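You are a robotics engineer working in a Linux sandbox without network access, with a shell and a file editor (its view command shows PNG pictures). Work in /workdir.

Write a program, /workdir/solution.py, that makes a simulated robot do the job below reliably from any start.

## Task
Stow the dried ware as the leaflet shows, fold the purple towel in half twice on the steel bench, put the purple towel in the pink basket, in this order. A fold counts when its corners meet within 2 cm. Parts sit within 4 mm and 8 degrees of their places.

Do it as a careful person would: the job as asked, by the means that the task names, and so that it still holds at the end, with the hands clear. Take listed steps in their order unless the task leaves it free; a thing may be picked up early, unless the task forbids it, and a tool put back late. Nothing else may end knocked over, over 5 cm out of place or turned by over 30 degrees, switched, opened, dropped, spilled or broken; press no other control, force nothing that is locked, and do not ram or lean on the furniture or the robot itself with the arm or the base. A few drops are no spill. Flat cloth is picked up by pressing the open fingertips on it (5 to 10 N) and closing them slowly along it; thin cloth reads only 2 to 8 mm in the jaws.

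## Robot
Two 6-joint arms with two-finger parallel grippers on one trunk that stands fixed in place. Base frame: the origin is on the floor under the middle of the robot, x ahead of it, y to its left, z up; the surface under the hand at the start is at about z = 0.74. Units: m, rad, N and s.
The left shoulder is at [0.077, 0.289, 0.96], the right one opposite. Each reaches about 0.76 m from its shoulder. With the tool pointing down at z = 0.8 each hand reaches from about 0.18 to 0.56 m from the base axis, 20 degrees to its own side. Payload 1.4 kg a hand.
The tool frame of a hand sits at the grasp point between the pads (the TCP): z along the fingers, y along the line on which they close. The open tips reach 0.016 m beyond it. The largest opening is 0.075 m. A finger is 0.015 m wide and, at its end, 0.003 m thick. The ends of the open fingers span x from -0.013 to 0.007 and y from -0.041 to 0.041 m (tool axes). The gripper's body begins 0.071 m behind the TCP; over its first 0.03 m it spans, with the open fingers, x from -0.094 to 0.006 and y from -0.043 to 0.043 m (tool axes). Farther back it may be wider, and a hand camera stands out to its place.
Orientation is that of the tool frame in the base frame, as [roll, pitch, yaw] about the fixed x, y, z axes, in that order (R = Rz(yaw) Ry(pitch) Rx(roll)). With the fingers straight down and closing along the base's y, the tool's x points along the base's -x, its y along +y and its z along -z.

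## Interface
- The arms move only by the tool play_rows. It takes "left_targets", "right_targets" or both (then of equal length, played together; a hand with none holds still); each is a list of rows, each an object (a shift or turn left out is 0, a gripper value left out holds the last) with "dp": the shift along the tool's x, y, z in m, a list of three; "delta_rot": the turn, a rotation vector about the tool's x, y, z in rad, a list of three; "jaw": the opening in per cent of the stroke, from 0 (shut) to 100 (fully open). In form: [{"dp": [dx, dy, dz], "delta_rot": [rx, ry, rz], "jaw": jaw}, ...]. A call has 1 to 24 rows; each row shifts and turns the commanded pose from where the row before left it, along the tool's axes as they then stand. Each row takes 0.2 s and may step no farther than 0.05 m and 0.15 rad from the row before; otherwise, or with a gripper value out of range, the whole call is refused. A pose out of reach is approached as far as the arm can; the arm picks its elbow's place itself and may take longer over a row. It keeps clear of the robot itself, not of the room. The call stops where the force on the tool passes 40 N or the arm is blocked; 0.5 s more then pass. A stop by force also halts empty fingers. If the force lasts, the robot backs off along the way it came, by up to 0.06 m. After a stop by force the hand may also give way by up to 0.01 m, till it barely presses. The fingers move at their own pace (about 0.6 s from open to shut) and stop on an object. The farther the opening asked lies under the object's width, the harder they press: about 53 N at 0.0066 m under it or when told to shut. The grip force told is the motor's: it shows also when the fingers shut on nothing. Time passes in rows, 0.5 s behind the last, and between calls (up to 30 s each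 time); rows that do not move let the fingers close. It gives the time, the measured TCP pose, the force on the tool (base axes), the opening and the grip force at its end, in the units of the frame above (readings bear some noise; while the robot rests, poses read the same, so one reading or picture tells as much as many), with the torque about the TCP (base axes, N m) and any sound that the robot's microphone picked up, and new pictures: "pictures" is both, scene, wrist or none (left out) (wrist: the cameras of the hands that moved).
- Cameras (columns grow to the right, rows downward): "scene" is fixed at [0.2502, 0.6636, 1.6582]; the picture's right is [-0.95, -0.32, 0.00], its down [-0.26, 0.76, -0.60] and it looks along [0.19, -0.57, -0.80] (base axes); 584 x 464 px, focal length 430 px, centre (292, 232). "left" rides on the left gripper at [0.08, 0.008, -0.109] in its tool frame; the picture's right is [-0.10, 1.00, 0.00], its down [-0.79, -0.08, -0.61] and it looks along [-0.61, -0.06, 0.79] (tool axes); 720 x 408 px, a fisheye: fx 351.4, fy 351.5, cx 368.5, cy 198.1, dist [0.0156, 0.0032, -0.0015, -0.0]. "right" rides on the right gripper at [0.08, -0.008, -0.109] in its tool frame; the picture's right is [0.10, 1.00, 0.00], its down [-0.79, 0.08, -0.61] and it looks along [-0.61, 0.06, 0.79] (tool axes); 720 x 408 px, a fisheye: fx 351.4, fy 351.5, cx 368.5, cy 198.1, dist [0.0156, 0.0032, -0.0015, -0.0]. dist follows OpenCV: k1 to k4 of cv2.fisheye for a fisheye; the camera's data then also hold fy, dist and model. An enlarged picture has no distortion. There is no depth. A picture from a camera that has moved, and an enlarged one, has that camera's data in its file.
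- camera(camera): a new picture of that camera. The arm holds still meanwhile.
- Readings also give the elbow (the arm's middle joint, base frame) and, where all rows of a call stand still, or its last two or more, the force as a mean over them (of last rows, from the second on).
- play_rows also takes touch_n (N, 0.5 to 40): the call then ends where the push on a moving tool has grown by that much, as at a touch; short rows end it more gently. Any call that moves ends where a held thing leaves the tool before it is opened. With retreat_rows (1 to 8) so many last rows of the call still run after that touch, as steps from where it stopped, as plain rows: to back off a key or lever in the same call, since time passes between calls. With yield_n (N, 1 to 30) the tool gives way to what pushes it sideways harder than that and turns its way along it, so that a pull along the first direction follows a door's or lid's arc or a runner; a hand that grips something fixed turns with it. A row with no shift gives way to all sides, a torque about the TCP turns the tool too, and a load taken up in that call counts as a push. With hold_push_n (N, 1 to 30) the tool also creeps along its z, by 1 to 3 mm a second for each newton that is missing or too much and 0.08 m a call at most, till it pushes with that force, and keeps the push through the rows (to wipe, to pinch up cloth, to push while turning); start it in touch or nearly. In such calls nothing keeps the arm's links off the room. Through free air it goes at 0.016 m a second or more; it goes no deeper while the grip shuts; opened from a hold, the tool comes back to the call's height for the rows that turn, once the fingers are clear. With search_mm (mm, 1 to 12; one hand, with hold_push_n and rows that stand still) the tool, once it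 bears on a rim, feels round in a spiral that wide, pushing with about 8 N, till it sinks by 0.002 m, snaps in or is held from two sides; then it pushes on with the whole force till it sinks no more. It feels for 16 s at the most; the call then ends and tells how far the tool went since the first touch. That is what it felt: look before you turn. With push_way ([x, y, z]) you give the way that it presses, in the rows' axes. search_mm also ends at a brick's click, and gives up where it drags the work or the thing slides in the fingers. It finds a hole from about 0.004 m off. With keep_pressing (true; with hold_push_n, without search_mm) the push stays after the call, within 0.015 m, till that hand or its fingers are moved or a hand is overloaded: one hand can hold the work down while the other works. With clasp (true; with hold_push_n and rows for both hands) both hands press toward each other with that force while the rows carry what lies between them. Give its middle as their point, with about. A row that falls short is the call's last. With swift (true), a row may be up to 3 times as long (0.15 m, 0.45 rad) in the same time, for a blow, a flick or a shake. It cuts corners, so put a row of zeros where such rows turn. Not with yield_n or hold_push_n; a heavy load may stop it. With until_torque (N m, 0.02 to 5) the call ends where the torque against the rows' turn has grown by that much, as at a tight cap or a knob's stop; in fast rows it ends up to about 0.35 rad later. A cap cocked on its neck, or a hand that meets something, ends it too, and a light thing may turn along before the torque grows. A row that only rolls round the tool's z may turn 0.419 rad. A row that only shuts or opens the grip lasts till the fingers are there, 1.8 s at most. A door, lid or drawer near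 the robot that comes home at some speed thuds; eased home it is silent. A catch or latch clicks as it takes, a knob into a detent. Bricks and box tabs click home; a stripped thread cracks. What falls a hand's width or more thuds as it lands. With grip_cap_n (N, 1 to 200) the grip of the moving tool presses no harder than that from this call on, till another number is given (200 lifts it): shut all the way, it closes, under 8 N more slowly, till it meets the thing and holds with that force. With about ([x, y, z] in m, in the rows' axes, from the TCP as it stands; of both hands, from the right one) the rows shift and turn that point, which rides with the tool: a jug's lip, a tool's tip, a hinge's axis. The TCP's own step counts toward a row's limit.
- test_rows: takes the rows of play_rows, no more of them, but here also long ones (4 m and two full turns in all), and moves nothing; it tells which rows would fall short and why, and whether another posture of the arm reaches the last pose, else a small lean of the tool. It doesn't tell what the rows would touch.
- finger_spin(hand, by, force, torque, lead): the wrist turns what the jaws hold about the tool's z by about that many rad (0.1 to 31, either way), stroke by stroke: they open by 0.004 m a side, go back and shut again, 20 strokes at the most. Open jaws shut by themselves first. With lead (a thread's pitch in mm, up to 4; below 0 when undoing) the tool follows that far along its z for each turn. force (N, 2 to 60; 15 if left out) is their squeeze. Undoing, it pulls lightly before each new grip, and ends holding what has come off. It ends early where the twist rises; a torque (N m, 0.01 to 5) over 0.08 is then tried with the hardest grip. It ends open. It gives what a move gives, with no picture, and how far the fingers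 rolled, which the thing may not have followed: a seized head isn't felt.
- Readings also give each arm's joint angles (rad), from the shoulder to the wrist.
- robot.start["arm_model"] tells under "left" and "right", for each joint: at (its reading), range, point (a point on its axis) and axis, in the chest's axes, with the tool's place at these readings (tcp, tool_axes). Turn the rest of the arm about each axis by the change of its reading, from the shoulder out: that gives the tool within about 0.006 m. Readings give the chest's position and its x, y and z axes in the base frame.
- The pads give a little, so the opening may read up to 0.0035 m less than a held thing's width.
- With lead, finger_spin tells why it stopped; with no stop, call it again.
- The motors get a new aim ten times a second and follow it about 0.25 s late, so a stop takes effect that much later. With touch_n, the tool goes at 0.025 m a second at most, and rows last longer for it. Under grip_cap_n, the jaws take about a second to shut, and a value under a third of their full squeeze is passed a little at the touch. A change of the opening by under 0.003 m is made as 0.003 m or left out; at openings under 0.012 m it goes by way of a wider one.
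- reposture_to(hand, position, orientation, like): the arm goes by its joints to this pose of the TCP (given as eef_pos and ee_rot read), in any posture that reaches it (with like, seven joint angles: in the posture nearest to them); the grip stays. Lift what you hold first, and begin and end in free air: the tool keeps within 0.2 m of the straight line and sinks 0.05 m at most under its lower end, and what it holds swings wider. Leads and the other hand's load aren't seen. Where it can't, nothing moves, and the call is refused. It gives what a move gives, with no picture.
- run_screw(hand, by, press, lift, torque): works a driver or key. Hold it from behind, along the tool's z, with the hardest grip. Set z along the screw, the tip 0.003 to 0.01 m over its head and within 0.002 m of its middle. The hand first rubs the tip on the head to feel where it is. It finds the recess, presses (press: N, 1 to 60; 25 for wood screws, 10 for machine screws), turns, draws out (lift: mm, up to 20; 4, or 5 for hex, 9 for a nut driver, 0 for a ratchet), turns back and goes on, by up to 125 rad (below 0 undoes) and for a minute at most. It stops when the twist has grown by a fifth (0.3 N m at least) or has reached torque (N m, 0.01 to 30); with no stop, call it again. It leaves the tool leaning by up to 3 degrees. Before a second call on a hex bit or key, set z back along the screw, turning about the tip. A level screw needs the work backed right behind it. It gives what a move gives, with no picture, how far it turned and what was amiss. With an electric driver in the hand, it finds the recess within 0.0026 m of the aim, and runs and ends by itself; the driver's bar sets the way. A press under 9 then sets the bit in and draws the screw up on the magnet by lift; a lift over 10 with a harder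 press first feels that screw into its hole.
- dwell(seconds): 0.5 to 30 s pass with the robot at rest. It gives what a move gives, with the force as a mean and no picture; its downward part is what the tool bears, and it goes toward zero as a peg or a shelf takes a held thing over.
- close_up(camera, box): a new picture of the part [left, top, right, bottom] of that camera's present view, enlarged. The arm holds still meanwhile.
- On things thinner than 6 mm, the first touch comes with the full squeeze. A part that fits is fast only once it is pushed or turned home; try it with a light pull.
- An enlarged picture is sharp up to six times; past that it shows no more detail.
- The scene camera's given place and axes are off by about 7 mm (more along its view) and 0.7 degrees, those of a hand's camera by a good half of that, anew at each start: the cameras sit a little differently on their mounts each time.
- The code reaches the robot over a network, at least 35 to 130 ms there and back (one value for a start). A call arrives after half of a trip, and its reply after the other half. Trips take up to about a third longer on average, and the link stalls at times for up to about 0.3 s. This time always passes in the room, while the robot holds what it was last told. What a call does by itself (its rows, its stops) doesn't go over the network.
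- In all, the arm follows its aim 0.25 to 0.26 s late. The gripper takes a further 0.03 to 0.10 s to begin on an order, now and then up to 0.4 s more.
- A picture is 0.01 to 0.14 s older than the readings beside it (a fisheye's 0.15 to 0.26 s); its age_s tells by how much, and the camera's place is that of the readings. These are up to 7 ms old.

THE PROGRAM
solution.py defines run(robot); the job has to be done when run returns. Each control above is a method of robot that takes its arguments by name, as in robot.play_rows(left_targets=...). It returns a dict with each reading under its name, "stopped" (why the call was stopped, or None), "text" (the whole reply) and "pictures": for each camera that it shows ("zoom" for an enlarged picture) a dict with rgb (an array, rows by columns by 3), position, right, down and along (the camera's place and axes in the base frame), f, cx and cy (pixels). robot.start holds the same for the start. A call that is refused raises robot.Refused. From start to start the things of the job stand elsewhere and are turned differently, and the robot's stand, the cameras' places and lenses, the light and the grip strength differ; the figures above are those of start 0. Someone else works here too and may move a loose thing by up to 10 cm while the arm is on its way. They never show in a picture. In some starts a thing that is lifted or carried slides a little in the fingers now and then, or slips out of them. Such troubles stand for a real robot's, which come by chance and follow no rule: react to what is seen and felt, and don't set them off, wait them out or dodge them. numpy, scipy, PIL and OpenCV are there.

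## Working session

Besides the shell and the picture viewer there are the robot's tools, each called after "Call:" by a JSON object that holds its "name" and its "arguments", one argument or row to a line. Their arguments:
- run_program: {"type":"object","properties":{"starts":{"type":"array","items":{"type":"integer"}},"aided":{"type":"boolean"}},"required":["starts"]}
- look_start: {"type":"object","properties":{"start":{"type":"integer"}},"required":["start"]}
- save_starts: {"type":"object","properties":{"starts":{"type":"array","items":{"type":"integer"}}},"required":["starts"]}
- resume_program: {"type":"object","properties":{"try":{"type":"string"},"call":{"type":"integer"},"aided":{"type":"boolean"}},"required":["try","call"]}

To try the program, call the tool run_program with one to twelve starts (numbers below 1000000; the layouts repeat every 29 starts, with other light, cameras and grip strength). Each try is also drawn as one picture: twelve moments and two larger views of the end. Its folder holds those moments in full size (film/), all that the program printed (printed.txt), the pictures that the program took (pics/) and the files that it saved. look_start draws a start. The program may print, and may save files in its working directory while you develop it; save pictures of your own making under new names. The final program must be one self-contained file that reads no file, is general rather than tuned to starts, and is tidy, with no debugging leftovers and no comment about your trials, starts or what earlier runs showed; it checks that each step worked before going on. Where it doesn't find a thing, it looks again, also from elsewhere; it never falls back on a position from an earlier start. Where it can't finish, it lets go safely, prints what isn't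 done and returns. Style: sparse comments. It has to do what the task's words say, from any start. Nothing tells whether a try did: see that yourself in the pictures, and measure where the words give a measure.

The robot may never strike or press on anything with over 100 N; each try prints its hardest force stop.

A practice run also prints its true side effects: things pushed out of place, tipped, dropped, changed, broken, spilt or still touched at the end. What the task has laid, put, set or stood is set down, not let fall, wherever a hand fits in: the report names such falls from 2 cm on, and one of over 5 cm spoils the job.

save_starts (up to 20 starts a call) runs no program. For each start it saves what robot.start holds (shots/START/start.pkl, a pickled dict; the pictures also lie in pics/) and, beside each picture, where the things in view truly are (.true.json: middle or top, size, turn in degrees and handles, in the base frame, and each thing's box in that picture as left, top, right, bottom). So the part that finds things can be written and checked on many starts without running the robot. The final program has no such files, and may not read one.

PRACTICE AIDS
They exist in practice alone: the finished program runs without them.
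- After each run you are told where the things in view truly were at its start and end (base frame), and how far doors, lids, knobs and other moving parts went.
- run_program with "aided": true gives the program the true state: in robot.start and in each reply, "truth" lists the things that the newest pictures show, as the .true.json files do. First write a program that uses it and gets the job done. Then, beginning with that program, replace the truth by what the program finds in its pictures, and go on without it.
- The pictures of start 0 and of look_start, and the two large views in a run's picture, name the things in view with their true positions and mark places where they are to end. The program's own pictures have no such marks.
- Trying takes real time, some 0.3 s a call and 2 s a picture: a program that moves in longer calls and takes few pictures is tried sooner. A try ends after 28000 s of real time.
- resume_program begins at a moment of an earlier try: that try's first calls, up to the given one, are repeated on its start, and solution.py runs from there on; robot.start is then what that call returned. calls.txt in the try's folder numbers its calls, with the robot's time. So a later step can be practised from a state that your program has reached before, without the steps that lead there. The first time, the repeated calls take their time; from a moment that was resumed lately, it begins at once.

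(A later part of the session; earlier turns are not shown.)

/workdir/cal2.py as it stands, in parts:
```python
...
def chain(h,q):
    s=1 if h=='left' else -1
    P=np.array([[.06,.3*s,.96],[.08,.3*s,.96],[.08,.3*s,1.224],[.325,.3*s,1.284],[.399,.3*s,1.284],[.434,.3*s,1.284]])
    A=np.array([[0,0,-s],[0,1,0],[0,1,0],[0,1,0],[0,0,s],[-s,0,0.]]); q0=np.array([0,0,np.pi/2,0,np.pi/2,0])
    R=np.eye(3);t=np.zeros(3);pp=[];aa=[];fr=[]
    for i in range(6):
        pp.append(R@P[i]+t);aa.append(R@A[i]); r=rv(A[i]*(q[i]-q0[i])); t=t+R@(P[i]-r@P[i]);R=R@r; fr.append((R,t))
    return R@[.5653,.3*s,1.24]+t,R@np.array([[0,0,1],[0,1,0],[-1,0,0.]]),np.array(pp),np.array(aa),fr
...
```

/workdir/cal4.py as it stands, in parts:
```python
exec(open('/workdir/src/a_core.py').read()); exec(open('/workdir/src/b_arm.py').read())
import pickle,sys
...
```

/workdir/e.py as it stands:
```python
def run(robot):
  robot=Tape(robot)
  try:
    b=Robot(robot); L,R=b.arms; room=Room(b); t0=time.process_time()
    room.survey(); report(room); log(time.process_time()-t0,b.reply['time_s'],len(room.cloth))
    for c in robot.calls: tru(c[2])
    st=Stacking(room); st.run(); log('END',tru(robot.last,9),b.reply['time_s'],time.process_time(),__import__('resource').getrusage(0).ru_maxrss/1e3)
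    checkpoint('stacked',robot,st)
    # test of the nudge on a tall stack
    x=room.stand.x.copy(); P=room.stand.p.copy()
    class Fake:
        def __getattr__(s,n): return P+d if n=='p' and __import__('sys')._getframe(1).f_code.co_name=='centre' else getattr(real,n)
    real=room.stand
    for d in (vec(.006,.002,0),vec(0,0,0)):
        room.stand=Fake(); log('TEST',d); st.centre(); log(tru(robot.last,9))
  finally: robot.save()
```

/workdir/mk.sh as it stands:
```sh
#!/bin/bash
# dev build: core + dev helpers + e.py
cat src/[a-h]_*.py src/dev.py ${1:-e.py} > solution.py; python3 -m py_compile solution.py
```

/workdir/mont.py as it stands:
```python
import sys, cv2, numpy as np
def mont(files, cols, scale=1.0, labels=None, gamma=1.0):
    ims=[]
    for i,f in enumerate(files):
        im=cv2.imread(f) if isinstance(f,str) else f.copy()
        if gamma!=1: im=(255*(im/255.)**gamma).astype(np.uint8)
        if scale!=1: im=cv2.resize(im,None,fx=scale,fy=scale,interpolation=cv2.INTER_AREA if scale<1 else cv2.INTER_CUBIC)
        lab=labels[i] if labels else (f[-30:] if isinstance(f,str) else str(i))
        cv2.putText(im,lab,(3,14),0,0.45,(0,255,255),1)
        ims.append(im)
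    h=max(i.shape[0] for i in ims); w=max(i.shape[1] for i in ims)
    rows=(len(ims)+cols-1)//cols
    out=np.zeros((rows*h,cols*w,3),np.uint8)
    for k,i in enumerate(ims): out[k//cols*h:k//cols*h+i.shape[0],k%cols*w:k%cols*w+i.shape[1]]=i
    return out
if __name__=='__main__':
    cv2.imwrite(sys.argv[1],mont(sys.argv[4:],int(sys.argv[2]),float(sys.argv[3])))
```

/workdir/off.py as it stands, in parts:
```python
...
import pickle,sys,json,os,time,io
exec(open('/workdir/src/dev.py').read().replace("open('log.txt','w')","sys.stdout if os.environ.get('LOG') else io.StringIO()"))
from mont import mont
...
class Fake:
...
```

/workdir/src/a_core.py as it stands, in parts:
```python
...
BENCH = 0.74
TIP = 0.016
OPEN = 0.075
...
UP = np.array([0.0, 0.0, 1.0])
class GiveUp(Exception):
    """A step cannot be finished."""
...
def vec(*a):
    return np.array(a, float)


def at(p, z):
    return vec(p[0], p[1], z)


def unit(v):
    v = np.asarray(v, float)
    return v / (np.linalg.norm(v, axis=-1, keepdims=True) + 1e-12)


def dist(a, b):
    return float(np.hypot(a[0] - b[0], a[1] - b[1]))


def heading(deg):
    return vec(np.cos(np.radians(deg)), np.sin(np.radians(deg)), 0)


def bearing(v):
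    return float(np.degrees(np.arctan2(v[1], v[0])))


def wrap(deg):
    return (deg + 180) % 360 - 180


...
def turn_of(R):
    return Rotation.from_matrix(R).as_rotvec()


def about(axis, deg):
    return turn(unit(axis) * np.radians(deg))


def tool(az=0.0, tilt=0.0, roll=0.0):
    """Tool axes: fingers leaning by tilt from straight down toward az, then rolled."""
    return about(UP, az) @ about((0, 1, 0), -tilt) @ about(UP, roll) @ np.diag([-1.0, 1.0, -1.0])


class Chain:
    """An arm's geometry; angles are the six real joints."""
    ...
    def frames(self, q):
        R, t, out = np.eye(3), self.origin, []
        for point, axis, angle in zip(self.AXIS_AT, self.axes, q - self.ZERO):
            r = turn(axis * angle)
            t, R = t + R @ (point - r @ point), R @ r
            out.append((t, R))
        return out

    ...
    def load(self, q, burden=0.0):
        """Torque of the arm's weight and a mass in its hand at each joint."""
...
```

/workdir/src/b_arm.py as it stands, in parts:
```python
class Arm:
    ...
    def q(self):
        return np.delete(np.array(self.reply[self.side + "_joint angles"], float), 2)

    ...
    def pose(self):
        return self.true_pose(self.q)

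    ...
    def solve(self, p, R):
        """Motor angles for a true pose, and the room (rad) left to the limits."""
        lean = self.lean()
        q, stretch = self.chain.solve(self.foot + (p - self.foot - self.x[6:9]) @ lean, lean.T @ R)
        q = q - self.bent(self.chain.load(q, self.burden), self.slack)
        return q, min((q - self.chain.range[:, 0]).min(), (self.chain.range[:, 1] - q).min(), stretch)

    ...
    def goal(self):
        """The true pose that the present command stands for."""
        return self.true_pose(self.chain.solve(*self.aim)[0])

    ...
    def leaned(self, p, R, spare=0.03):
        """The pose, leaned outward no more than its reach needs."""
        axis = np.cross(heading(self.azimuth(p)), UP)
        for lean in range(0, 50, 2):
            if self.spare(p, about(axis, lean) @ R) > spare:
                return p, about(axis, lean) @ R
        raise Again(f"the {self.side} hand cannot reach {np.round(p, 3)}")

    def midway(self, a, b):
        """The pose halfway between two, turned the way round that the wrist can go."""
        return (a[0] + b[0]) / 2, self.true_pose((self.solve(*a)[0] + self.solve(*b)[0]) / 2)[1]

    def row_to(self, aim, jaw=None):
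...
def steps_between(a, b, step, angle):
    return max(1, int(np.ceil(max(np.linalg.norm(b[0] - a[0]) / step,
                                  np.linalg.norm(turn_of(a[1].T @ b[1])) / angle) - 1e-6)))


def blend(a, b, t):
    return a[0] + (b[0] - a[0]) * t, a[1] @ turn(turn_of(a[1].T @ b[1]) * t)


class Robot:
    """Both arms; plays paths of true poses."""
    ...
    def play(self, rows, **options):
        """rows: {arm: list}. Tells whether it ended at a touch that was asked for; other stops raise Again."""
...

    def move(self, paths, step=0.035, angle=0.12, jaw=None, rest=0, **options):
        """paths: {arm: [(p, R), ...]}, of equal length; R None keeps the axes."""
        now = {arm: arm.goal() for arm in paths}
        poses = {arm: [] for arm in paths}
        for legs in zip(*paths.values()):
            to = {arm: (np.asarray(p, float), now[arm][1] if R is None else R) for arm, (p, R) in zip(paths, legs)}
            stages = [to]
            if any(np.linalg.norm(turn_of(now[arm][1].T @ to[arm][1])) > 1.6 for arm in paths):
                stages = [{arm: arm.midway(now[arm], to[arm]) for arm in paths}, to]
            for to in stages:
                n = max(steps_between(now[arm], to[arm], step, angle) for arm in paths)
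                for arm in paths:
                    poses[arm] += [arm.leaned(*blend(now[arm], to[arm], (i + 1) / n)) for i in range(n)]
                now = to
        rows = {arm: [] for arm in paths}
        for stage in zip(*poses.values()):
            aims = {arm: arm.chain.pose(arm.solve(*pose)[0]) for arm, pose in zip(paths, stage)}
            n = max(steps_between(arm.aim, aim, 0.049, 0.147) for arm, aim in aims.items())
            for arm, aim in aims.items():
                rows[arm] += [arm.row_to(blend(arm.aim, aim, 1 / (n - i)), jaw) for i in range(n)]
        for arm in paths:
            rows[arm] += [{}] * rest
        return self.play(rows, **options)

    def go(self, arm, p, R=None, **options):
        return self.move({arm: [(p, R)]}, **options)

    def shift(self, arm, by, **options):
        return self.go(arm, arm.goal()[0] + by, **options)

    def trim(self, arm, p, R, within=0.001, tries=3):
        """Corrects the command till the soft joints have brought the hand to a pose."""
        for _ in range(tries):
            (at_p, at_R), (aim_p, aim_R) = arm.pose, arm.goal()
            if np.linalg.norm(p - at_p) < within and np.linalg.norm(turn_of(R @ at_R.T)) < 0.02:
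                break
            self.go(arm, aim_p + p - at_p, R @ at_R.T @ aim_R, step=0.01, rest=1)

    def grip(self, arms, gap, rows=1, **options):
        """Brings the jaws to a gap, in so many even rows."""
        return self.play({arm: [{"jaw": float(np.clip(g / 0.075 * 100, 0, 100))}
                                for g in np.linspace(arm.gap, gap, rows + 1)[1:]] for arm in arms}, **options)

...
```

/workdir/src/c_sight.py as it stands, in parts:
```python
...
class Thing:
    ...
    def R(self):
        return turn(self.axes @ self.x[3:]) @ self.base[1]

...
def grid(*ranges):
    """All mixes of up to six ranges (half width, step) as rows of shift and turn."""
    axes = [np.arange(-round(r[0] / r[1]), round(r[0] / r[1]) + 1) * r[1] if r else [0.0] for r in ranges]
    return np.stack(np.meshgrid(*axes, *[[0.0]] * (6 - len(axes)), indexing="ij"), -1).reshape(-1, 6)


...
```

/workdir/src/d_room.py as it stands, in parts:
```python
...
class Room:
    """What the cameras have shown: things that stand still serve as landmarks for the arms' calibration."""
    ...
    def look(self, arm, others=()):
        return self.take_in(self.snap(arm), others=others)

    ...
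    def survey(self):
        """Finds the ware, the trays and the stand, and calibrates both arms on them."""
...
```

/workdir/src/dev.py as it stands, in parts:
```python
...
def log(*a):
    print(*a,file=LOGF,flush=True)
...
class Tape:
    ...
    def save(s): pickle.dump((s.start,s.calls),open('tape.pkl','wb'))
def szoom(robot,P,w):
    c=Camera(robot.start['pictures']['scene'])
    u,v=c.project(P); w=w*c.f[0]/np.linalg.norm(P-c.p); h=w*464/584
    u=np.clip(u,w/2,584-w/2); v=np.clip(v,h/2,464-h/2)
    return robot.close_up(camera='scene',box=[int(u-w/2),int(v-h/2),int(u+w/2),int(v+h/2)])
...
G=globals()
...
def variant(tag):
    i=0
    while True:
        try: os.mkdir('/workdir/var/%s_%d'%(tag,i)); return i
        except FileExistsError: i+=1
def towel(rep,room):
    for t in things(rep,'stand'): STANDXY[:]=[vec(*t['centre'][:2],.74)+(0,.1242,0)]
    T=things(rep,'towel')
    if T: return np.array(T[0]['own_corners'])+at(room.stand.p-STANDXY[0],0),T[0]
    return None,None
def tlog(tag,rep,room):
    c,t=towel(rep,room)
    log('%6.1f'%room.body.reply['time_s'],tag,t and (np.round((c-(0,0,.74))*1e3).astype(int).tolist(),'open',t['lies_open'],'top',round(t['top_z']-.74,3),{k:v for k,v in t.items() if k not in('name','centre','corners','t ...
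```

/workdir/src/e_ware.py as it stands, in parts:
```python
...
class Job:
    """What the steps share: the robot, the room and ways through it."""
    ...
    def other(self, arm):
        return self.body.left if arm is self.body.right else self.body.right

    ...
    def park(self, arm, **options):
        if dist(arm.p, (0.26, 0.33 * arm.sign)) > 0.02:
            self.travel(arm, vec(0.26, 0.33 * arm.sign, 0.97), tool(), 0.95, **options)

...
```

Call:
{"name": "run_program", "arguments": {
  "starts": [6],
  "aided": true
}}

```text
start 6: the program ran to its end; ended at 51 s after 633 calls; force stops 0; side effects: none; picture: runs/019_start6/film.png
truly, at the start (base frame, m): ware stand middle [0.645, -0.031, 0.881], turned -90.0 degrees; large nesting basin middle [0.472, -0.482, 0.773], turned -90.0 degrees; small nesting basin middle [0.315, -0.345, 0.77], turned -90.0 degrees; blue-rimmed rice bowl middle [0.4, 0.36, 0.771], turned -90.0 degrees; blue-rimmed rice bowl middle [0.289, 0.461, 0.771], turned -90.0 degrees; blue-rimmed rice bowl middle [0.289, 0.259, 0.771], turned -90.0 degrees; blue-rimmed rice bowl middle [0.511, 0.461, 0.771], turned -90.0 degrees; blue-rimmed rice bowl middle [0.511, 0.259, 0.771], turned -90.0 degrees; blue-rimmed rice bowl middle [0.29, -0.518, 0.771], turned -90.0 degrees; short ladle middle [0.648, -0.424, 0.753], turned -87.0 degrees; short ladle middle [0.706, -0.461, 0.753], turned 93.0 degrees; short ladle middle [0.76, -0.417, 0.753], turned -87.0 degrees; purple towel middle [0.362, -0.038, 0.755], its own corners [[0.415, -0.078, 0.741], [0.387, 0.018, 0.741], [0.278, 0.054, 0.742], [0.32, -0.194, 0.745]], 45% lying open; steel bench top [0.62, -0.23, 0.74], turned -90.0 degrees; ware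 basket top [0.689, 0.322, 0.744], turned -91.0 degrees; blue draining tray middle [0.4, 0.36, 0.745], turned -90.0 degrees
truly, at the end (base frame, m): ware stand middle [0.645, -0.031, 0.881], turned -90.0 degrees; large nesting basin middle [0.472, -0.482, 0.773], turned -90.0 degrees; small nesting basin middle [0.315, -0.345, 0.77], turned -90.0 degrees; blue-rimmed rice bowl middle [0.4, 0.36, 0.771], turned -90.0 degrees; blue-rimmed rice bowl middle [0.289, 0.461, 0.771], turned -90.0 degrees; blue-rimmed rice bowl middle [0.289, 0.259, 0.771], turned -90.0 degrees; blue-rimmed rice bowl middle [0.511, 0.461, 0.771], turned -90.0 degrees; blue-rimmed rice bowl middle [0.511, 0.259, 0.771], turned -90.0 degrees; blue-rimmed rice bowl middle [0.29, -0.518, 0.771], turned -90.0 degrees; short ladle middle [0.648, -0.424, 0.753], turned -87.0 degrees; short ladle middle [0.706, -0.461, 0.753], turned 93.0 degrees; short ladle middle [0.76, -0.417, 0.753], turned -87.0 degrees; purple towel middle [0.362, -0.038, 0.755], its own corners [[0.415, -0.078, 0.741], [0.387, 0.018, 0.741], [0.278, 0.054, 0.742], [0.32, -0.194, 0.745]], 45% lying open; steel bench top [0.62, -0.23, 0.74], turned -90.0 degrees; ware basket top [0.689, 0.322, 0.744], turned -91.0 degrees; blue draining tray middle [0.4, 0.36, 0.745], turned -90.0 degrees
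```

```bash
cd /workdir && cat runs/019_start6/log.txt | tail -3; cat > t26.py <<'E'
from off import *
import re,collections
D=pickle.load(open('runs/019_start6/reach.pkl','rb'))
print(D[0][1]); C=collections.Counter(re.sub(r'[-\d.]+','#',d[1]['text'])[:300] for d in D)
for k,v in C.most_common(8): print(v,k)
E
python3 t26.py
```

```text
118.34311985969543
{'stopped': None, 'text': 'every row is in reach', 'every row is in reach': '', 'truth': [{'name': 'ware stand', 'centre': [0.645, -0.031, 0.881], 'size': [0.445, 0.196, 0.283], 'yaw': -90.0, 'tilt': 0, 'foot_top_z': [0.74, 1.023]}, {'name': 'large nesting basin', 'centre': [0.472, -0.482, 0.773], 'size': [0.184, 0.184, 0.058], 'yaw': -90.0, 'tilt': 0, 'foot_top_z': [0.744, 0.802]}, {'name': 'small nesting basin', 'centre': [0.315, -0.345, 0.77], 'size': [0.156, 0.156, 0.052], 'yaw': -90.0, 'tilt': 0, 'foot_top_z': [0.744, 0.796]}, {'name': 'blue-rimmed rice bowl', 'centre': [0.4, 0.36, 0.771], 'size': [0.122, 0.122, 0.053], 'yaw': -90.0, 'tilt': 0, 'foot_top_z': [0.744, 0.797]}, {'name': 'blue-rimmed rice bowl', 'centre': [0.289, 0.461, 0.771], 'size': [0.122, 0.122, 0.053], 'yaw': -90.0, 'tilt': 0, 'foot_top_z': [0.744, 0.797]}, {'name': 'blue-rimmed rice bowl', 'centre': [0.289, 0.259, 0.771], 'size': [0.122, 0.122, 0.053], 'yaw': -90.0, 'tilt': 0, 'foot_top_z': [0.744, 0.797]}, {'name': 'blue-rimmed rice bowl', 'centre': [0.511, 0.461, 0.771], 'size': [0.122, 0.122, 0.053], 'yaw': -90.0, 'tilt': 0, 'foot_top_z': [0.744, 0.797]}, {'name': 'blue-rimmed rice bowl', 'centre': [0.511, 0.259, 0.771], 'size': [0.122, 0.122, 0.053], 'yaw': -90.0, 'tilt': 0, 'foot_top_z': [0.744, 0.797]}, {'name': 'blue-rimmed rice bowl', 'centre': [0.29, -0.518, 0.771], 'size': [0.122, 0.122, 0.053], 'yaw': -90.0, 'tilt': 0, 'foot_top_z':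 [0.744, 0.797]}, {'name': 'short ladle', 'centre': [0.648, -0.424, 0.753], 'size': [0.252, 0.073, 0.079], 'yaw': -87.0, 'tilt': 20, 'foot_top_z': [0.672, 0.833]}, {'name': 'short ladle', 'centre': [0.706, -0.461, 0.753], 'size': [0.252, 0.073, 0.079], 'yaw': 93.0, 'tilt': 20, 'foot_top_z': [0.672, 0.833]}, {'name': 'short ladle', 'centre': [0.76, -0.417, 0.753], 'size': [0.252, 0.073, 0.079], 'yaw': -87.0, 'tilt': 20, 'foot_top_z': [0.672, 0.833]}, {'name': 'purple towel', 'centre': [0.362, -0.038, 0.755], 'corners': [[0.278, 0.054, 0.742], [0.32, -0.194, 0.745], [0.384, -0.142, 0.743], [0.427, 0.043, 0.755]], 'top_z': 0.794, 'own_corners': [[0.415, -0.078, 0.741], [0.387, 0.018, 0.741], [0.278, 0.054, 0.742], [0.32, -0.194, 0.745]], 'lies_open': 0.45}, {'name': 'steel bench', 'top': [0.62, -0.23, 0.74], 'size': [1.58, 0.83], 'yaw': -90.0}, {'name': 'ware basket', 'top': [0.689, 0.322, 0.744], 'size': [0.194, 0.194], 'yaw': -91.0}, {'name': 'blue draining tray', 'centre': [0.4, 0.36, 0.745], 'size': [0.32, 0.34, 0.011], 'yaw': -90.0, 'tilt': 0, 'foot_top_z': [0.74, 0.751]}]}
410 every row is in reach
45 left hand would fall short: row # (row #: the arm would meet the other arm; short by # m and # rad; another posture of the arm reaches the last pose)
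right hand would fall short: row # (row #: the arm would meet the other arm; short by # m and # rad; another posture of the arm reaches the last pose)
42 right hand would fall short: row # (row #: the arm would meet the robot's body; short by # m and # rad; no clear posture reaches the last pose from here; it does with the tool turned by [#, #, #] rad about the base axes)
38 left hand would fall short: row # (row #: the arm would meet the robot's body; short by # m and # rad; no clear posture reaches the last pose from here)
36 left hand would fall short: row # (row #: the arm would meet the robot's body; short by # m and # rad; no clear posture reaches the last pose from here; it does with the tool turned by [#, #, #] rad about the base axes)
31 right hand would fall short: row # (row #: the arm would meet the robot's body; short by # m and # rad; no clear posture reaches the last pose from here)
11 left hand would fall short: row # (row #: the arm would meet the other arm; short by # m and # rad; another posture of the arm reaches the last pose)
7 left hand would fall short: row # (row #: the arm would meet the robot's body; short by # m and # rad; no clear posture reaches the last pose from here; it does with the tool turned by [#, #, #] rad about the base axes)
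right hand would fall short: row # (row #: the arm would meet the robot's body; 
```

```bash
cd /workdir && cat > t26.py <<'E'
from off import *
import re,collections
import matplotlib; matplotlib.use('Agg'); import matplotlib.pyplot as plt
D=pickle.load(open('runs/019_start6/reach.pkl','rb'))
b=Robot(Fake(6)); f,ax=plt.subplots(1,3,figsize=(18,6))
def pts(p,R):
    body=[(x,y,z) for x in (0.006,-.045,-0.094) for y in (-0.05,0,0.05) for z in (-0.07,-0.11)]+[(x,y,z) for x in (0.05,0.098) for y in (-0.024,0.024) for z in (-0.095,-0.135)]+[(x,y,z) for x in (-0.012,-0.076) for y in (-0.03,0.03) for z in (-0.15,-.2,-0.24)]+[(0,0,0),(-.03,0,-.04)]
    return p+np.array(body)@R.T
for P,r in D:
    t=r['text']
    if len(P)==1:
        (s,((p,R),q)),=P.items(); a=getattr(b,s); bad='body' in t
        fr=a.chain.frames(q); el=fr[2][0]+fr[2][1]@Chain.AXIS_AT[2]
        X=pts(p,R); X[:,1]*=a.sign
        ax[0].plot(q[0],q[1],'r.' if bad else 'g.'); 
        if q[0]<1.0: i=X[:,0].argmin(); ax[1].plot(X[i,0],X[i,1],'r.' if bad else 'g.')
    elif 'body' not in t:
        A,B=pts(*P['left'][0]),pts(*P['right'][0]); d=np.linalg.norm(A[:,None]-B,axis=2).min()
        ax[2].plot(d,dist(P['left'][0][0],P['right'][0][0]),'r.' if 'other' in t else 'g.')
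for a in ax: a.grid()
plt.tight_layout(); plt.savefig('v/a.png',dpi=80)
E
python3 t26.py
```

```text
Traceback (most recent call last):
  File "/workdir/t26.py", line 3, in <module>
    import matplotlib; matplotlib.use('Agg'); import matplotlib.pyplot as plt
    ^^^^^^^^^^^^^^^^^
ModuleNotFoundError: No module named 'matplotlib'
```

View /workdir/v/a.png

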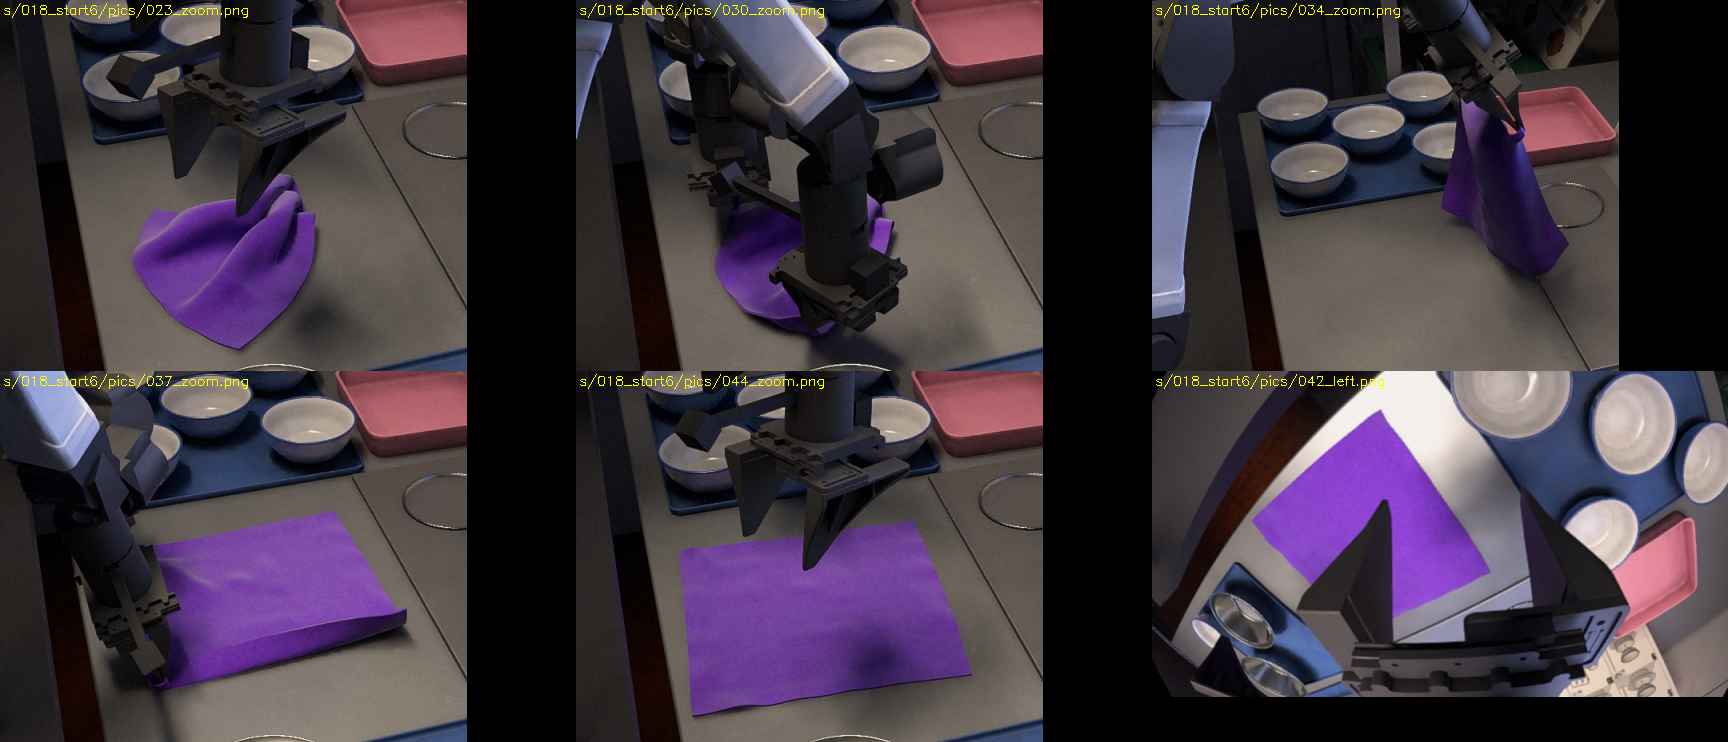

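```bash
cd /workdir && cat > t26.py <<'E'
from off import *
D=pickle.load(open('runs/019_start6/reach.pkl','rb'))
b=Robot(Fake(6))
def pts(p,R):
    body=[(x,y,z) for x in (0.006,-.045,-0.094) for y in (-0.05,0,0.05) for z in (-0.07,-0.11)]+[(x,y,z) for x in (0.05,0.098) for y in (-0.024,0.024) for z in (-0.095,-0.135)]+[(x,y,z) for x in (-0.012,-0.076) for y in (-0.03,0.03) for z in (-0.15,-.2,-0.24)]+[(0,0,0),(-.03,0,-.04)]
    return p+np.array(body)@R.T
def chart(P,w=70,h=22):
    P=np.array(P); lo,hi=P[:,:2].min(0),P[:,:2].max(0); G=[[' ']*(w+1) for _ in range(h+1)]
    for x,y,c in P:
        i,j=int((y-lo[1])/(hi[1]-lo[1])*h),int((x-lo[0])/(hi[0]-lo[0])*w); ch='X' if c else '.'; G[i][j]=ch if G[i][j] in(' ',ch) else '*'
    for i in range(h,-1,-1): print('%6.3f|'%(lo[1]+i/h*(hi[1]-lo[1]))+''.join(G[i]).rstrip())
    print('       '+''.join('%-10.3f'%(lo[0]+j/w*(hi[0]-lo[0])) for j in range(0,w+1,10)))
A1,A2,A3=[],[],[]
for P,r in D:
    t=r['text']
    if len(P)==1:
        (s,((p,R),q)),=P.items(); a=getattr(b,s); bad='body' in t
        X=pts(p,R); X[:,1]*=a.sign
        if X[:,0].min()>.15: A1.append((q[0],q[1],bad))
        if q[0]<1.0: i=X[:,0].argmin(); A2.append((X[i,0],X[i,1],bad))
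    elif 'body' not in t:
        A,B=pts(*P['left'][0]),pts(*P['right'][0]); d=np.linalg.norm(A[:,None]-B,axis=2).min()
        A3.append((min(d,.1),dist(P['left'][0][0],P['right'][0][0]),'other' in t))
chart(A1,h=14);chart(A2,h=14);chart(A3,h=10)
E
python3 t26.py
```

```text
 1.324|                                                                 .
 1.209|                                                             .    .
 1.093|                                                  .      .       ..  .X
 0.978|                                                          .  ..  X  .
 0.863|                                                        . . . ..  .
 0.748|                                          .  .     .. .. ..  .. .
 0.633|                                         .   .      *.. .
 0.517|                    .   . .  .   .     . .   .  ....    . . . .  .
 0.402|                                X   . .       ...  ..    . .
 0.287|                   .. ..       ..  . *    ..   .  .  . ..
 0.172|.     .          .  .           .      ..     . .   .
 0.057|          .    .     .                 .   .   .   .
-0.059|     .                 .           ..                .
-0.174|        .             .       .
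-0.289|                                 .
       0.128     0.290     0.451     0.613     0.774     0.936     1.097     1.259     
 0.362|                                                          .
 0.327|
 0.291|                X     .                 .         . .
 0.255|             X           X          X    .         .         .
 0.219|                       . X         . X          ..                .
 0.184|.           X   X.    X   .X. X       ....    .          .
 0.148|          ..      .  *  X    X.  .X       .  ... . .
 0.112|        X *   . X     .      X  XX   .*. ..     .                 ..
 0.077|     X    XX     . .  X    X .   X  .. X ..  .   .    ..              .
 0.041|              X   XX         X      .    ..   ..  .        ..
 0.005|                          X .          .  . .       .       ..
-0.031|                         .            . . .      ..   ..   .  .
-0.066|                                        X     .          .  .
-0.102|                                                        .  .
-0.138|                                                        .       .
       0.029     0.060     0.092     0.123     0.155     0.187     0.218     0.250     
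 0.279|                                                                      .
 0.262|                                               .   . .         .   . ..
 0.244|                   .                 .  .           .  .  ....     ....
 0.226|                               .    .      .....  ... ..  ....    . ...
 0.208|                       .         ..   . .  .   ...     ..     ...    ..
 0.190|          .   ..      .      . .  ....   .    .          .. ..       ..
 0.172|     X*      X . .X .  *     .  ....    ..  ......    .     .
 0.154|         .*.  X  .  ...     ..    .. .. X. .   .
 0.136|   XX..XX . X    ...  ... X.  .
 0.118|.X X X  X**.*.X.      X
 0.100| X XX.X  X***X.**.
       0.001     0.015     0.029     0.044     0.058     0.072     0.086     0.100     
```

```bash
cd /workdir && python3 - <<'E'
import pickle
st,calls=pickle.load(open('/workdir/runs/018_start6/tape.pkl','rb'))
t=calls[-1][2]['text']; print(t[t.find('right hand out'):][:300]); print(len(calls[-1][1]['left_targets']))
E
python3 - <<'E'
import re
s=open('/workdir/src/b_arm.py').read()
old=s[s.index("    def move(self, paths"):s.index("    def go(self, arm")]
new='''    def aims(self, paths, step, angle):
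        """Commands along paths {arm: [(p, R), ...]} of equal length; R None keeps the axes."""
        now, aims = {arm: arm.goal() for arm in paths}, []
        for legs in zip(*paths.values()):
            to = {arm: (np.asarray(p, float), now[arm][1] if R is None else R) for arm, (p, R) in zip(paths, legs)}
            stages = [to]
            if any(np.linalg.norm(turn_of(now[arm][1].T @ to[arm][1])) > 1.6 for arm in paths):
                stages = [{arm: arm.midway(now[arm], to[arm]) for arm in paths}, to]
            for to in stages:
                n = max(steps_between(now[arm], to[arm], step, angle) for arm in paths)
                aims += [{arm: arm.chain.pose(arm.solve(*arm.leaned(*blend(now[arm], to[arm], (i + 1) / n)))[0])
                          for arm in paths} for i in range(n)]
                now = to
        return aims

    def can(self, paths):
        """Whether the arms can follow these paths without meeting the trunk or each other."""
        kept = {arm: arm.aim for arm in paths}
        try:
            aims = self.aims(paths, 0.035, 0.12)
            aims = aims[::-1][::int(np.ceil(len(aims) / 24))][::-1]
            rows = {arm.side + "_targets": [arm.row_to(aim[arm]) for aim in aims] for arm in paths}
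            return "fall short" not in self.robot.test_rows(**rows)["text"]
        except (Again, self.robot.Refused):
            return False
        finally:
            for arm in paths:
                arm.aim = kept[arm]

    def move(self, paths, step=0.035, angle=0.12, jaw=None, rest=0, **options):
        rows = {arm: [] for arm in paths}
        for aims in self.aims(paths, step, angle):
            n = max(steps_between(arm.aim, aim, 0.049, 0.147) for arm, aim in aims.items())
            for arm, aim in aims.items():
                rows[arm] += [arm.row_to(blend(arm.aim, aim, 1 / (n - i)), jaw) for i in range(n)]
        for arm in paths:
            rows[arm] += [{}] * rest
        return self.play(rows, **options)

'''
s=s.replace(old,new); open('/workdir/src/b_arm.py','w').write(s)
E
cat src/f_ladles.py | head -120
```

```text
right hand out of reach, approached as far as the arm can: row 9 (row 9: the arm would meet the other arm; short by 0.013 m and 0.087 rad)
left joints allow a turn about the tool's z of: [1.396, 0.0]
right joints allow a turn about the tool's z of: [2.793, 0.0]
chest position: [-0.0001, -0.0, 0.9598
13


LYING, PROPPED = vec(0.003, 0.003, 0.0012, 0.03, 0.01, 0.02), vec(0.005, 0.005, 0.006, 0.15, 0.06, 0.03)
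# How far in front of the rail's axis a handle belongs, and how far under the peg its hole's middle then lies.
FROM_RAIL, HOLE_PLAY = 0.0343, 0.0058
LADLE_MASS = 0.07


def middle_of(ladle):
    return ladle.point(0.09, 0, 0.01)


def fit_ladle(view, p, R, others):
    """A lying ladle, fitted from a first guess; and how clearly it shows."""
    fits = []
    for spread, first in ((LYING, 1500), (PROPPED, 4000)):
        ladle = Thing(LADLE, p, R, spread, (p + 0.09 * R[:, 0], R))
        ladle.landmark = False
        fits.append((view.polish(ladle, others, first) - 0.04 * len(fits), ladle))
        if fits[0][0] > CLEAR[LADLE] + 0.05:
            break
    return max(fits, key=lambda f: f[0])


def find_ladles(view, around, span, others=()):
    """The ladles that lie face up within span of a place: first their cups, then the way their handles point."""
    probe, found = Thing(CUP, at(around, TRAY_FLOOR)), []
    trials = grid((span, 0.005), (span, 0.005))
    trials = trials[view.sees(view.project(probe.p + CUP_AT + trials[:, :3]), -20)]
    trials = (trials[:, None] + np.arange(6)[:, None] * vec(0, 0, 0, 0, 0, np.pi / 3)).reshape(-1, 6)
    score = view.votes(probe, trials, 3, 32, 0.6) if len(trials) else vec(0)
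    turns = grid((0.004, 0.004), (0.004, 0.004), None, None, None, (np.pi, 0.015))
    for _ in range(10):
        if score.max() < 0.35:
            break
        cup = trials[score.argmax(), :3]
        score[np.linalg.norm(trials[:, :3] - cup, axis=1) < 0.015] = 0
        best = turns[view.votes(Thing(LADLE, probe.p + cup), turns, 3, 80, 0.7).argmax()]
        clear, ladle = fit_ladle(view, probe.p + cup + best[:3], turn(best[3:]), others)
        found.append((clear * min(1, len(view.visible(ladle, others)) / len(ladle.outline) / 0.7), ladle))
        if found[-1][0] > CLEAR[LADLE]:
            score[np.linalg.norm(probe.p + trials[:, :3] - at(ladle.p, TRAY_FLOOR), axis=1) < 0.045] = 0
    found.sort(key=lambda f: -f[0])
    log('   ladles', np.round([f[0] for f in found], 2))
    found = [ladle for clear, ladle in found if clear > CLEAR[LADLE]]
    return [a for i, a in enumerate(found) if all(min(dist(a.p, b.p), 2 * dist(middle_of(a), middle_of(b))) > 0.05 for b in found[:i])]


def cup_pose(ladle, azimuth, side, slope, lean):
    """The hand's pose for a pinch on the rim of a ladle's cup."""
    square = tool(azimuth + 180, slope, 90 * side)
    R = square @ about((0, 1, 0), lean)
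    p = (CUP_RADIUS - 0.0005) * heading(azimuth) + 0.011 * square[:, 2] - TIP * R[:, 2] + 0.002 * R[:, 0]
    return ladle.point(*(CUP_AT + CUP_AXES @ p)), ladle.R @ CUP_AXES @ R


def handle_pose(ladle, lean):
    """The hand's pose for a grip on the handle's edges, by the hole, with the tips on the support."""
    R = about(UP, bearing(ladle.R[:, 0])) @ HANDLE_AXES @ tool(0, -lean)
    return ladle.point(HOLE[0] - 0.024, 0, 0) - TIP * R[:, 2], R


class Hanging(Job):
    """Hangs the ladles: each is fetched by its cup, laid down nearer and taken again by its handle."""

    def __init__(self, room):
        super().__init__(room)
        self.arm = self.nearest_arm(room.stand.point(*PEGS[1][1]))
        self.last_seen = None

    def scan(self, place, aside):
        """The ladles at and around a place; they replace those that were taken to lie there."""
        room, view = self.room, self.view_of(self.arm, at(place, BENCH + 0.01), aside, 0.29)
        found = find_ladles(view, place, 0.2, room.things) if view else []
        for old in room.all_of(LADLE):
            if dist(middle_of(old), place) < 0.03 or any(dist(old.p, new.p) < 0.05 for new in found):
                room.forget(old)
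        room.things += found
        return sorted(found, key=lambda ladle: dist(middle_of(ladle), self.arm.foot))

    def seek(self):
        """Yields loose ladles: from where one was last, then from everywhere."""
        stand = self.room.stand
        known = [self.last_seen] if self.last_seen is not None else []
        known += sorted(map(middle_of, self.room.all_of(LADLE)), key=lambda p: dist(p, self.arm.foot))
        sweep = [stand.point(x, y, 0) for y in (-0.53, -0.72, -0.33, -0.13) for x in (0.04, -0.13, -0.3)]
        sweep.sort(key=lambda p: dist(p, known[0]) if known else 0)
        for place, aside in [*[(p, aside) for p in known for aside in (0, 30)], *[(p, 0) for p in sweep]]:
            yield from self.scan(place, aside)

    def recheck(self, ladle):
        """The ladle as a picture from close by shows it."""
        clear, seen = fit_ladle(self.room.look(self.arm), ladle.p, ladle.R, self.room.things)
        log('   recheck %.2f' % clear, ((seen.p - ladle.p) * 1e3).round(1), 'tilt %.1f' % seen.tilt, lerr(self.room.robot.last, seen))
        self.room.forget(ladle)
        if clear < CLEAR[LADLE]:
            raise Again("it is not where it was")
        return seen

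    def handle_plan(self, ladle):
        """The cost of the best grip on the handle, and the tool's lean in it."""
        if ladle.tilt > 6:
            return 9.0, 0
        poses = {lean: handle_pose(ladle, lean) for lean in (0, 10, 20, -10)}
        return min((self.ease(self.arm, p + 0.01 * UP, R, 0.04, [ladle], 0.06, 0.1) + abs(lean) / 100, lean)
                   for lean, (p, R) in poses.items())

    def landings(self, ladle):
        """Flat free places from which a ladle can be taken by its handle, with their cost."""
        room, out = self.room, []
        for radius in (0.37, 0.41, 0.45):
            for azimuth in range(-60, 61, 10):
                for aside in (-100, -85, -70, -55, 55, 70, 85, 100):
                    R = about(UP, azimuth + aside)
                    p = at(self.arm.foot + radius * heading(azimuth) - 0.09 * R[:, 0], 0)
                    points = [p + x * R[:, 0] for x in (0, 0.1, 0.2)]
                    heights = {room.ground(q, 0.03) for q in points}
                    if len(heights) == 1 and None not in heights and p[0] > 0.25 and all(
                            dist(q, t.p) > t.kind.radius + 0.08 for q in points for t in room.things if t.kind.radius and t is not ladle):
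                        laid = Thing(LADLE, at(p, heights.pop()), R)
```

```bash
cd /workdir && cat > e3.py <<'E'
SIDE=.275
def tips(p,R): return p-TIP*R[:,2],R
def run(robot):
  robot=Tape(robot); V=variant('e3b'); log('variant',V,os.getcwd()); shots=[]; T0=time.time()
  KINDS=[(-.005,.03),(-.007,.042),(.006,.03),(.006,.045),(-.005,.053),(-.004,.022)]
  try:
    b=Robot(robot); L,R=b.arms; room=Room(b); room.survey(); job=Job(room); S=room.stand.p-(0,.1242,0)
    for c in robot.calls: towel(c[2],room)
    x0,y0=S[0]-.262,float(np.clip(0,S[1]-.075,S[1]+.075)); mid=vec(x0,y0,BENCH)
    def zoom(tag,z=.78,w=.5): return tlog(tag,szoom(robot,at(mid,z),w),room)
    def over(tag,at_=None):
        m=mid if at_ is None else at_
        b.move({a:[(at(a.p,max(a.p[2],.84)),None),a.leaned(vec(m[0]-.07,m[1]+.19*a.sign,.95),tool(-30*a.sign,-8),.1)] for a in b.arms},jaw=OPEN,rest=3)
        for a in b.arms:
            v=room.look(a); shots.append(dict(tag=tag,data=v.data,p=v.p,R=v.R,zoom=1,hand=v.hand,gap=v.gap,truth=towel(robot.last,room)[0]))
        return zoom(tag)
    def options(a,c,e1,e2,inset,gap,turns=(0,),z=.002):
        out=[]
        for t in turns:
            d=unit(e1*np.cos(np.radians(t))+e2*np.sin(np.radians(t))); p=at(c,BENCH+z)+.012*(e1+e2)+(inset-.012+gap/2)*d
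            for f in (bearing(d)+90,bearing(d)-90):
                for lean in (15,25,5,35):
                    q,sp=a.solve(*tips(p,tool(f,lean)))
                    if sp>.08 and q[0]<1.2: out.append((abs(t)/60+abs(lean-14)/40+max(0,q[0]-1)*3+max(0,.3-sp),p,tool(f,lean),f,lean))
        return sorted(out,key=lambda o:o[0])
    def approach(P): return {a:[tips(o[1]+.05*UP,o[2]),tips(o[1]+.012*UP,o[2])] for a,o in P.items()}
    def choose(O):
        arms=list(O); import itertools
        for n,combo in enumerate(sorted(itertools.product(*O.values()),key=lambda c:sum(o[0] for o in c))[:60]):
            P=dict(zip(arms,combo))
            if b.can(approach(P)): log('   chose',n,[(round(wrap(o[3])),o[4]) for o in combo]); return P
        raise GiveUp('no pose')
    def pinch(P,gap,push=6):
        b.move(approach(P),jaw=gap,rest=1)
        for a,o in P.items(): b.trim(a,*tips(o[1]+.012*UP,o[2]),.0015,1)
        b.move({a:[(a.goal()[0]-.013*UP,None)] for a in P},step=.005)
        b.play({a:[{}]*3 for a in P},hold_push_n=push)
        for k in range(4):
            try:
                n=int(max(a.gap for a in P)/.004)+1
                b.play({a:[{'jaw':j} for j in np.linspace(a.gap/.075*100,0,n+1)[1:]]+[{}] for a in P},hold_push_n=push); break
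            except Again as e: log('   again',[a.gap for a in P])
        b.move({a:[(a.p+.008*UP,None),(a.p+.03*UP,None)] for a in P},step=.01,jaw=0,rest=1)
        return all(a.gap>.001 for a in P)
    def grab(O,gap):
        for k in range(3):
            P=choose(O() ); ok=pinch(P,gap+.0*k)
            if ok: return P
            log('   FAILED pinch',[a.gap for a in P]); release(P)
        raise GiveUp('no pinch')
    def release(P,way=vec(-1,0,0)):
        b.move({a:[(at(a.goal()[0],BENCH+.008+TIP),None)] for a in P},step=.012)
        b.grip(list(P),.025,3); b.move({a:[(a.goal()[0]+.012*way+.03*UP,None)] for a in P},step=.012)
    def rel(a,c): return ((c-a.p-TIP*a.R[:,2])*1e3).round().astype(int).tolist()
    c=over('start',vec(x0,S[1],BENCH))
    def crumpled():
        c=zoom('now'); return {L:options(L,c[2],heading(-5),heading(-95),-.005,.035,(45,30,15,0,60,75,90)),R:options(R,c[3],heading(32),heading(120),-.005,.035,(45,30,15,0,60,75,90))}
    P=grab(crumpled,.035); c=zoom('pinched'); log('   rel',rel(L,c[2]),rel(R,c[3]))
    def both(x,z,flip,h,y=y0): return {a:a.leaned(*tips(vec(x,y+h*a.sign,z),about((0,1,0),-flip)@tool(-90*a.sign,20)),.06) for a in b.arms}
    def path(pts,**k): W=[both(*w) for w in pts]; W={a:[w[a] for w in W] for a in b.arms}; log('   can',b.can(W)); b.move(W,**k)
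    def spread(h):
        b.move({a:[(a.p+vec(.03,0,.06),None)] for a in b.arms},step=.025)
        path([(x0-.03,.9,10,h-.005,S[1]/2+y0/2),(x0+.03,1.02,25,h),(x0+.125,1.02,30,h)],step=.025,rest=2); zoom('hang',.88,.6)
        path([(x0+.10,.94,30,h),(x0+.03,.85,30,h),(x0-.05,.79,20,h),(x0-.10,.755,10,h),(x0-.115,.748,0,h)],step=.02,rest=1); zoom('laid')
        release(b.arms)
    spread(SIDE/2-.02)
    c=over('spread'); log('wall',time.time()-T0)
    def flat(inset,gap):
        c=zoom('now'); return {L:options(L,c[2],unit(at(c[1]-c[2],0)),unit(at(c[3]-c[2],0)),inset,gap),R:options(R,c[3],unit(at(c[0]-c[3],0)),unit(at(c[2]-c[3],0)),inset,gap)}
    for k in range(6):
        inset,gap=KINDS[(k+V+1)%6]; P=choose(flat(inset,gap)); ok=pinch(P,gap)
        if k==5 and ok: break
        b.move({a:[(a.goal()[0]+vec(.02,0,.03),None)] for a in P},rest=1)
        c=towel(szoom(robot,vec(x0-.11,y0,.78),.36),room)[0]; log('TEST',inset,gap,[a.gap for a in P],rel(L,c[2]),rel(R,c[3]))
        b.move({a:[tips(at(o[1],BENCH+.01)+vec(gap/2,0,0),o[2])] for a,o in P.items()},step=.015); release(P)
    else: inset,gap=KINDS[1]; P=grab(lambda:flat(inset,gap),gap)
    log('FOLD',inset,gap,time.time()-T0)
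    c=zoom('pinched'); way=unit(at(c[0]+c[1]-c[2]-c[3],0))
    def fold(P,T,way,z):
        W={a:[] for a in P}
        for a,(_,p,R_,f,lean) in P.items():
            for t in (.15,.3,.5,.7,.85,1):
                q=p+(T[a]-p)*t; q[2]=BENCH+z*t+.085*np.sin(np.pi*t)**.8
                W[a].append(a.leaned(*tips(q,R_),.06))
        log('   can',b.can(W)); b.move(W,step=.02,rest=1)
        for a in P: b.trim(a,*W[a][-1],.002,1)
        zoom('over')
        b.grip(list(P),.025,3); zoom('opened')
        b.move({a:[(a.goal()[0]+.015*way+.006*UP,None),(a.goal()[0]+.03*way+.04*UP,None)] for a in P},step=.01)
    side=unit(at(c[1]-c[0],0)); back=inset+gap-.004
    fold(P,{L:c[1]-back*way-.012*side,R:c[0]-back*way+.012*side},way,.01)
    c=over('fold1'); log('   gaps',(c[2]-c[1])*1e3,(c[3]-c[0])*1e3)
    far=(c[0]+c[3])/2,(c[1]+c[2])/2; way2=unit(at(far[1]-far[0],0)); e0,e1=[at(f,BENCH+.004)-.053*way for f in far]
    job.park(L)
    P=grab(lambda:{R:options(R,e0,way2,-way,inset,gap,z=.004)},gap); zoom('pinched')
    fold(P,{R:e1-.012*way-back*way2},way2,.018)
    c=over('fold2'); log('   gaps',[round(dist(c[i],c[j]),3) for i in range(4) for j in range(i)])
    job.park(R)
    P=grab(lambda:{L:options(L,e1,-way2,-way,inset,gap,z=.008)},gap); zoom('pinched'); p,f=P[L][1],P[L][3]
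    b.move({L:[L.leaned(*tips(at(p-.05*way2,.9),tool(f,15)),.06)]},step=.02,rest=2); zoom('lifted',.82)
    b.move({L:[L.leaned(*tips(at(q,z),tool(f,15)),.06) for q,z in ((p-.12*way2,.88),(p-.09*way2,.81),(p,.755))]},step=.02,rest=1)
    b.grip([L],.03,3); b.shift(L,.04*UP,step=.012); c=over('relaid'); log('   gaps',[round(dist(c[i],c[j]),3) for i in range(4) for j in range(i)])
  except (Again,GiveUp) as e: log('END',e)
  finally: log('wall',time.time()-T0); robot.save(); pickle.dump(shots,open('shots.pkl','wb'))
E
python3 - <<'E'
s=open('/workdir/src/dev.py').read()
s=s.replace("""t and (np.round((c-(0,0,.74))*1e3).astype(int).tolist(),'open',t['lies_open'],'top',round(t['top_z']-.74,3),{k:v for k,v in t.items() if k not in('name','centre','corners','top_z','own_corners','lies_open','box')}),[a.gap for a in room.body.arms])""","""t and ' | '.join('%.0f %.0f %.0f'%tuple((p-(0,0,.74))*1e3) for p in c)+' open %.2f top %.0f'%(t['lies_open'],(t['top_z']-.74)*1e3),'gap',*['%.1f'%(a.gap*1e3) for a in room.body.arms])""")
open('/workdir/src/dev.py','w').write(s)
E
./mk.sh e3.py
```

```text
(no output)
```

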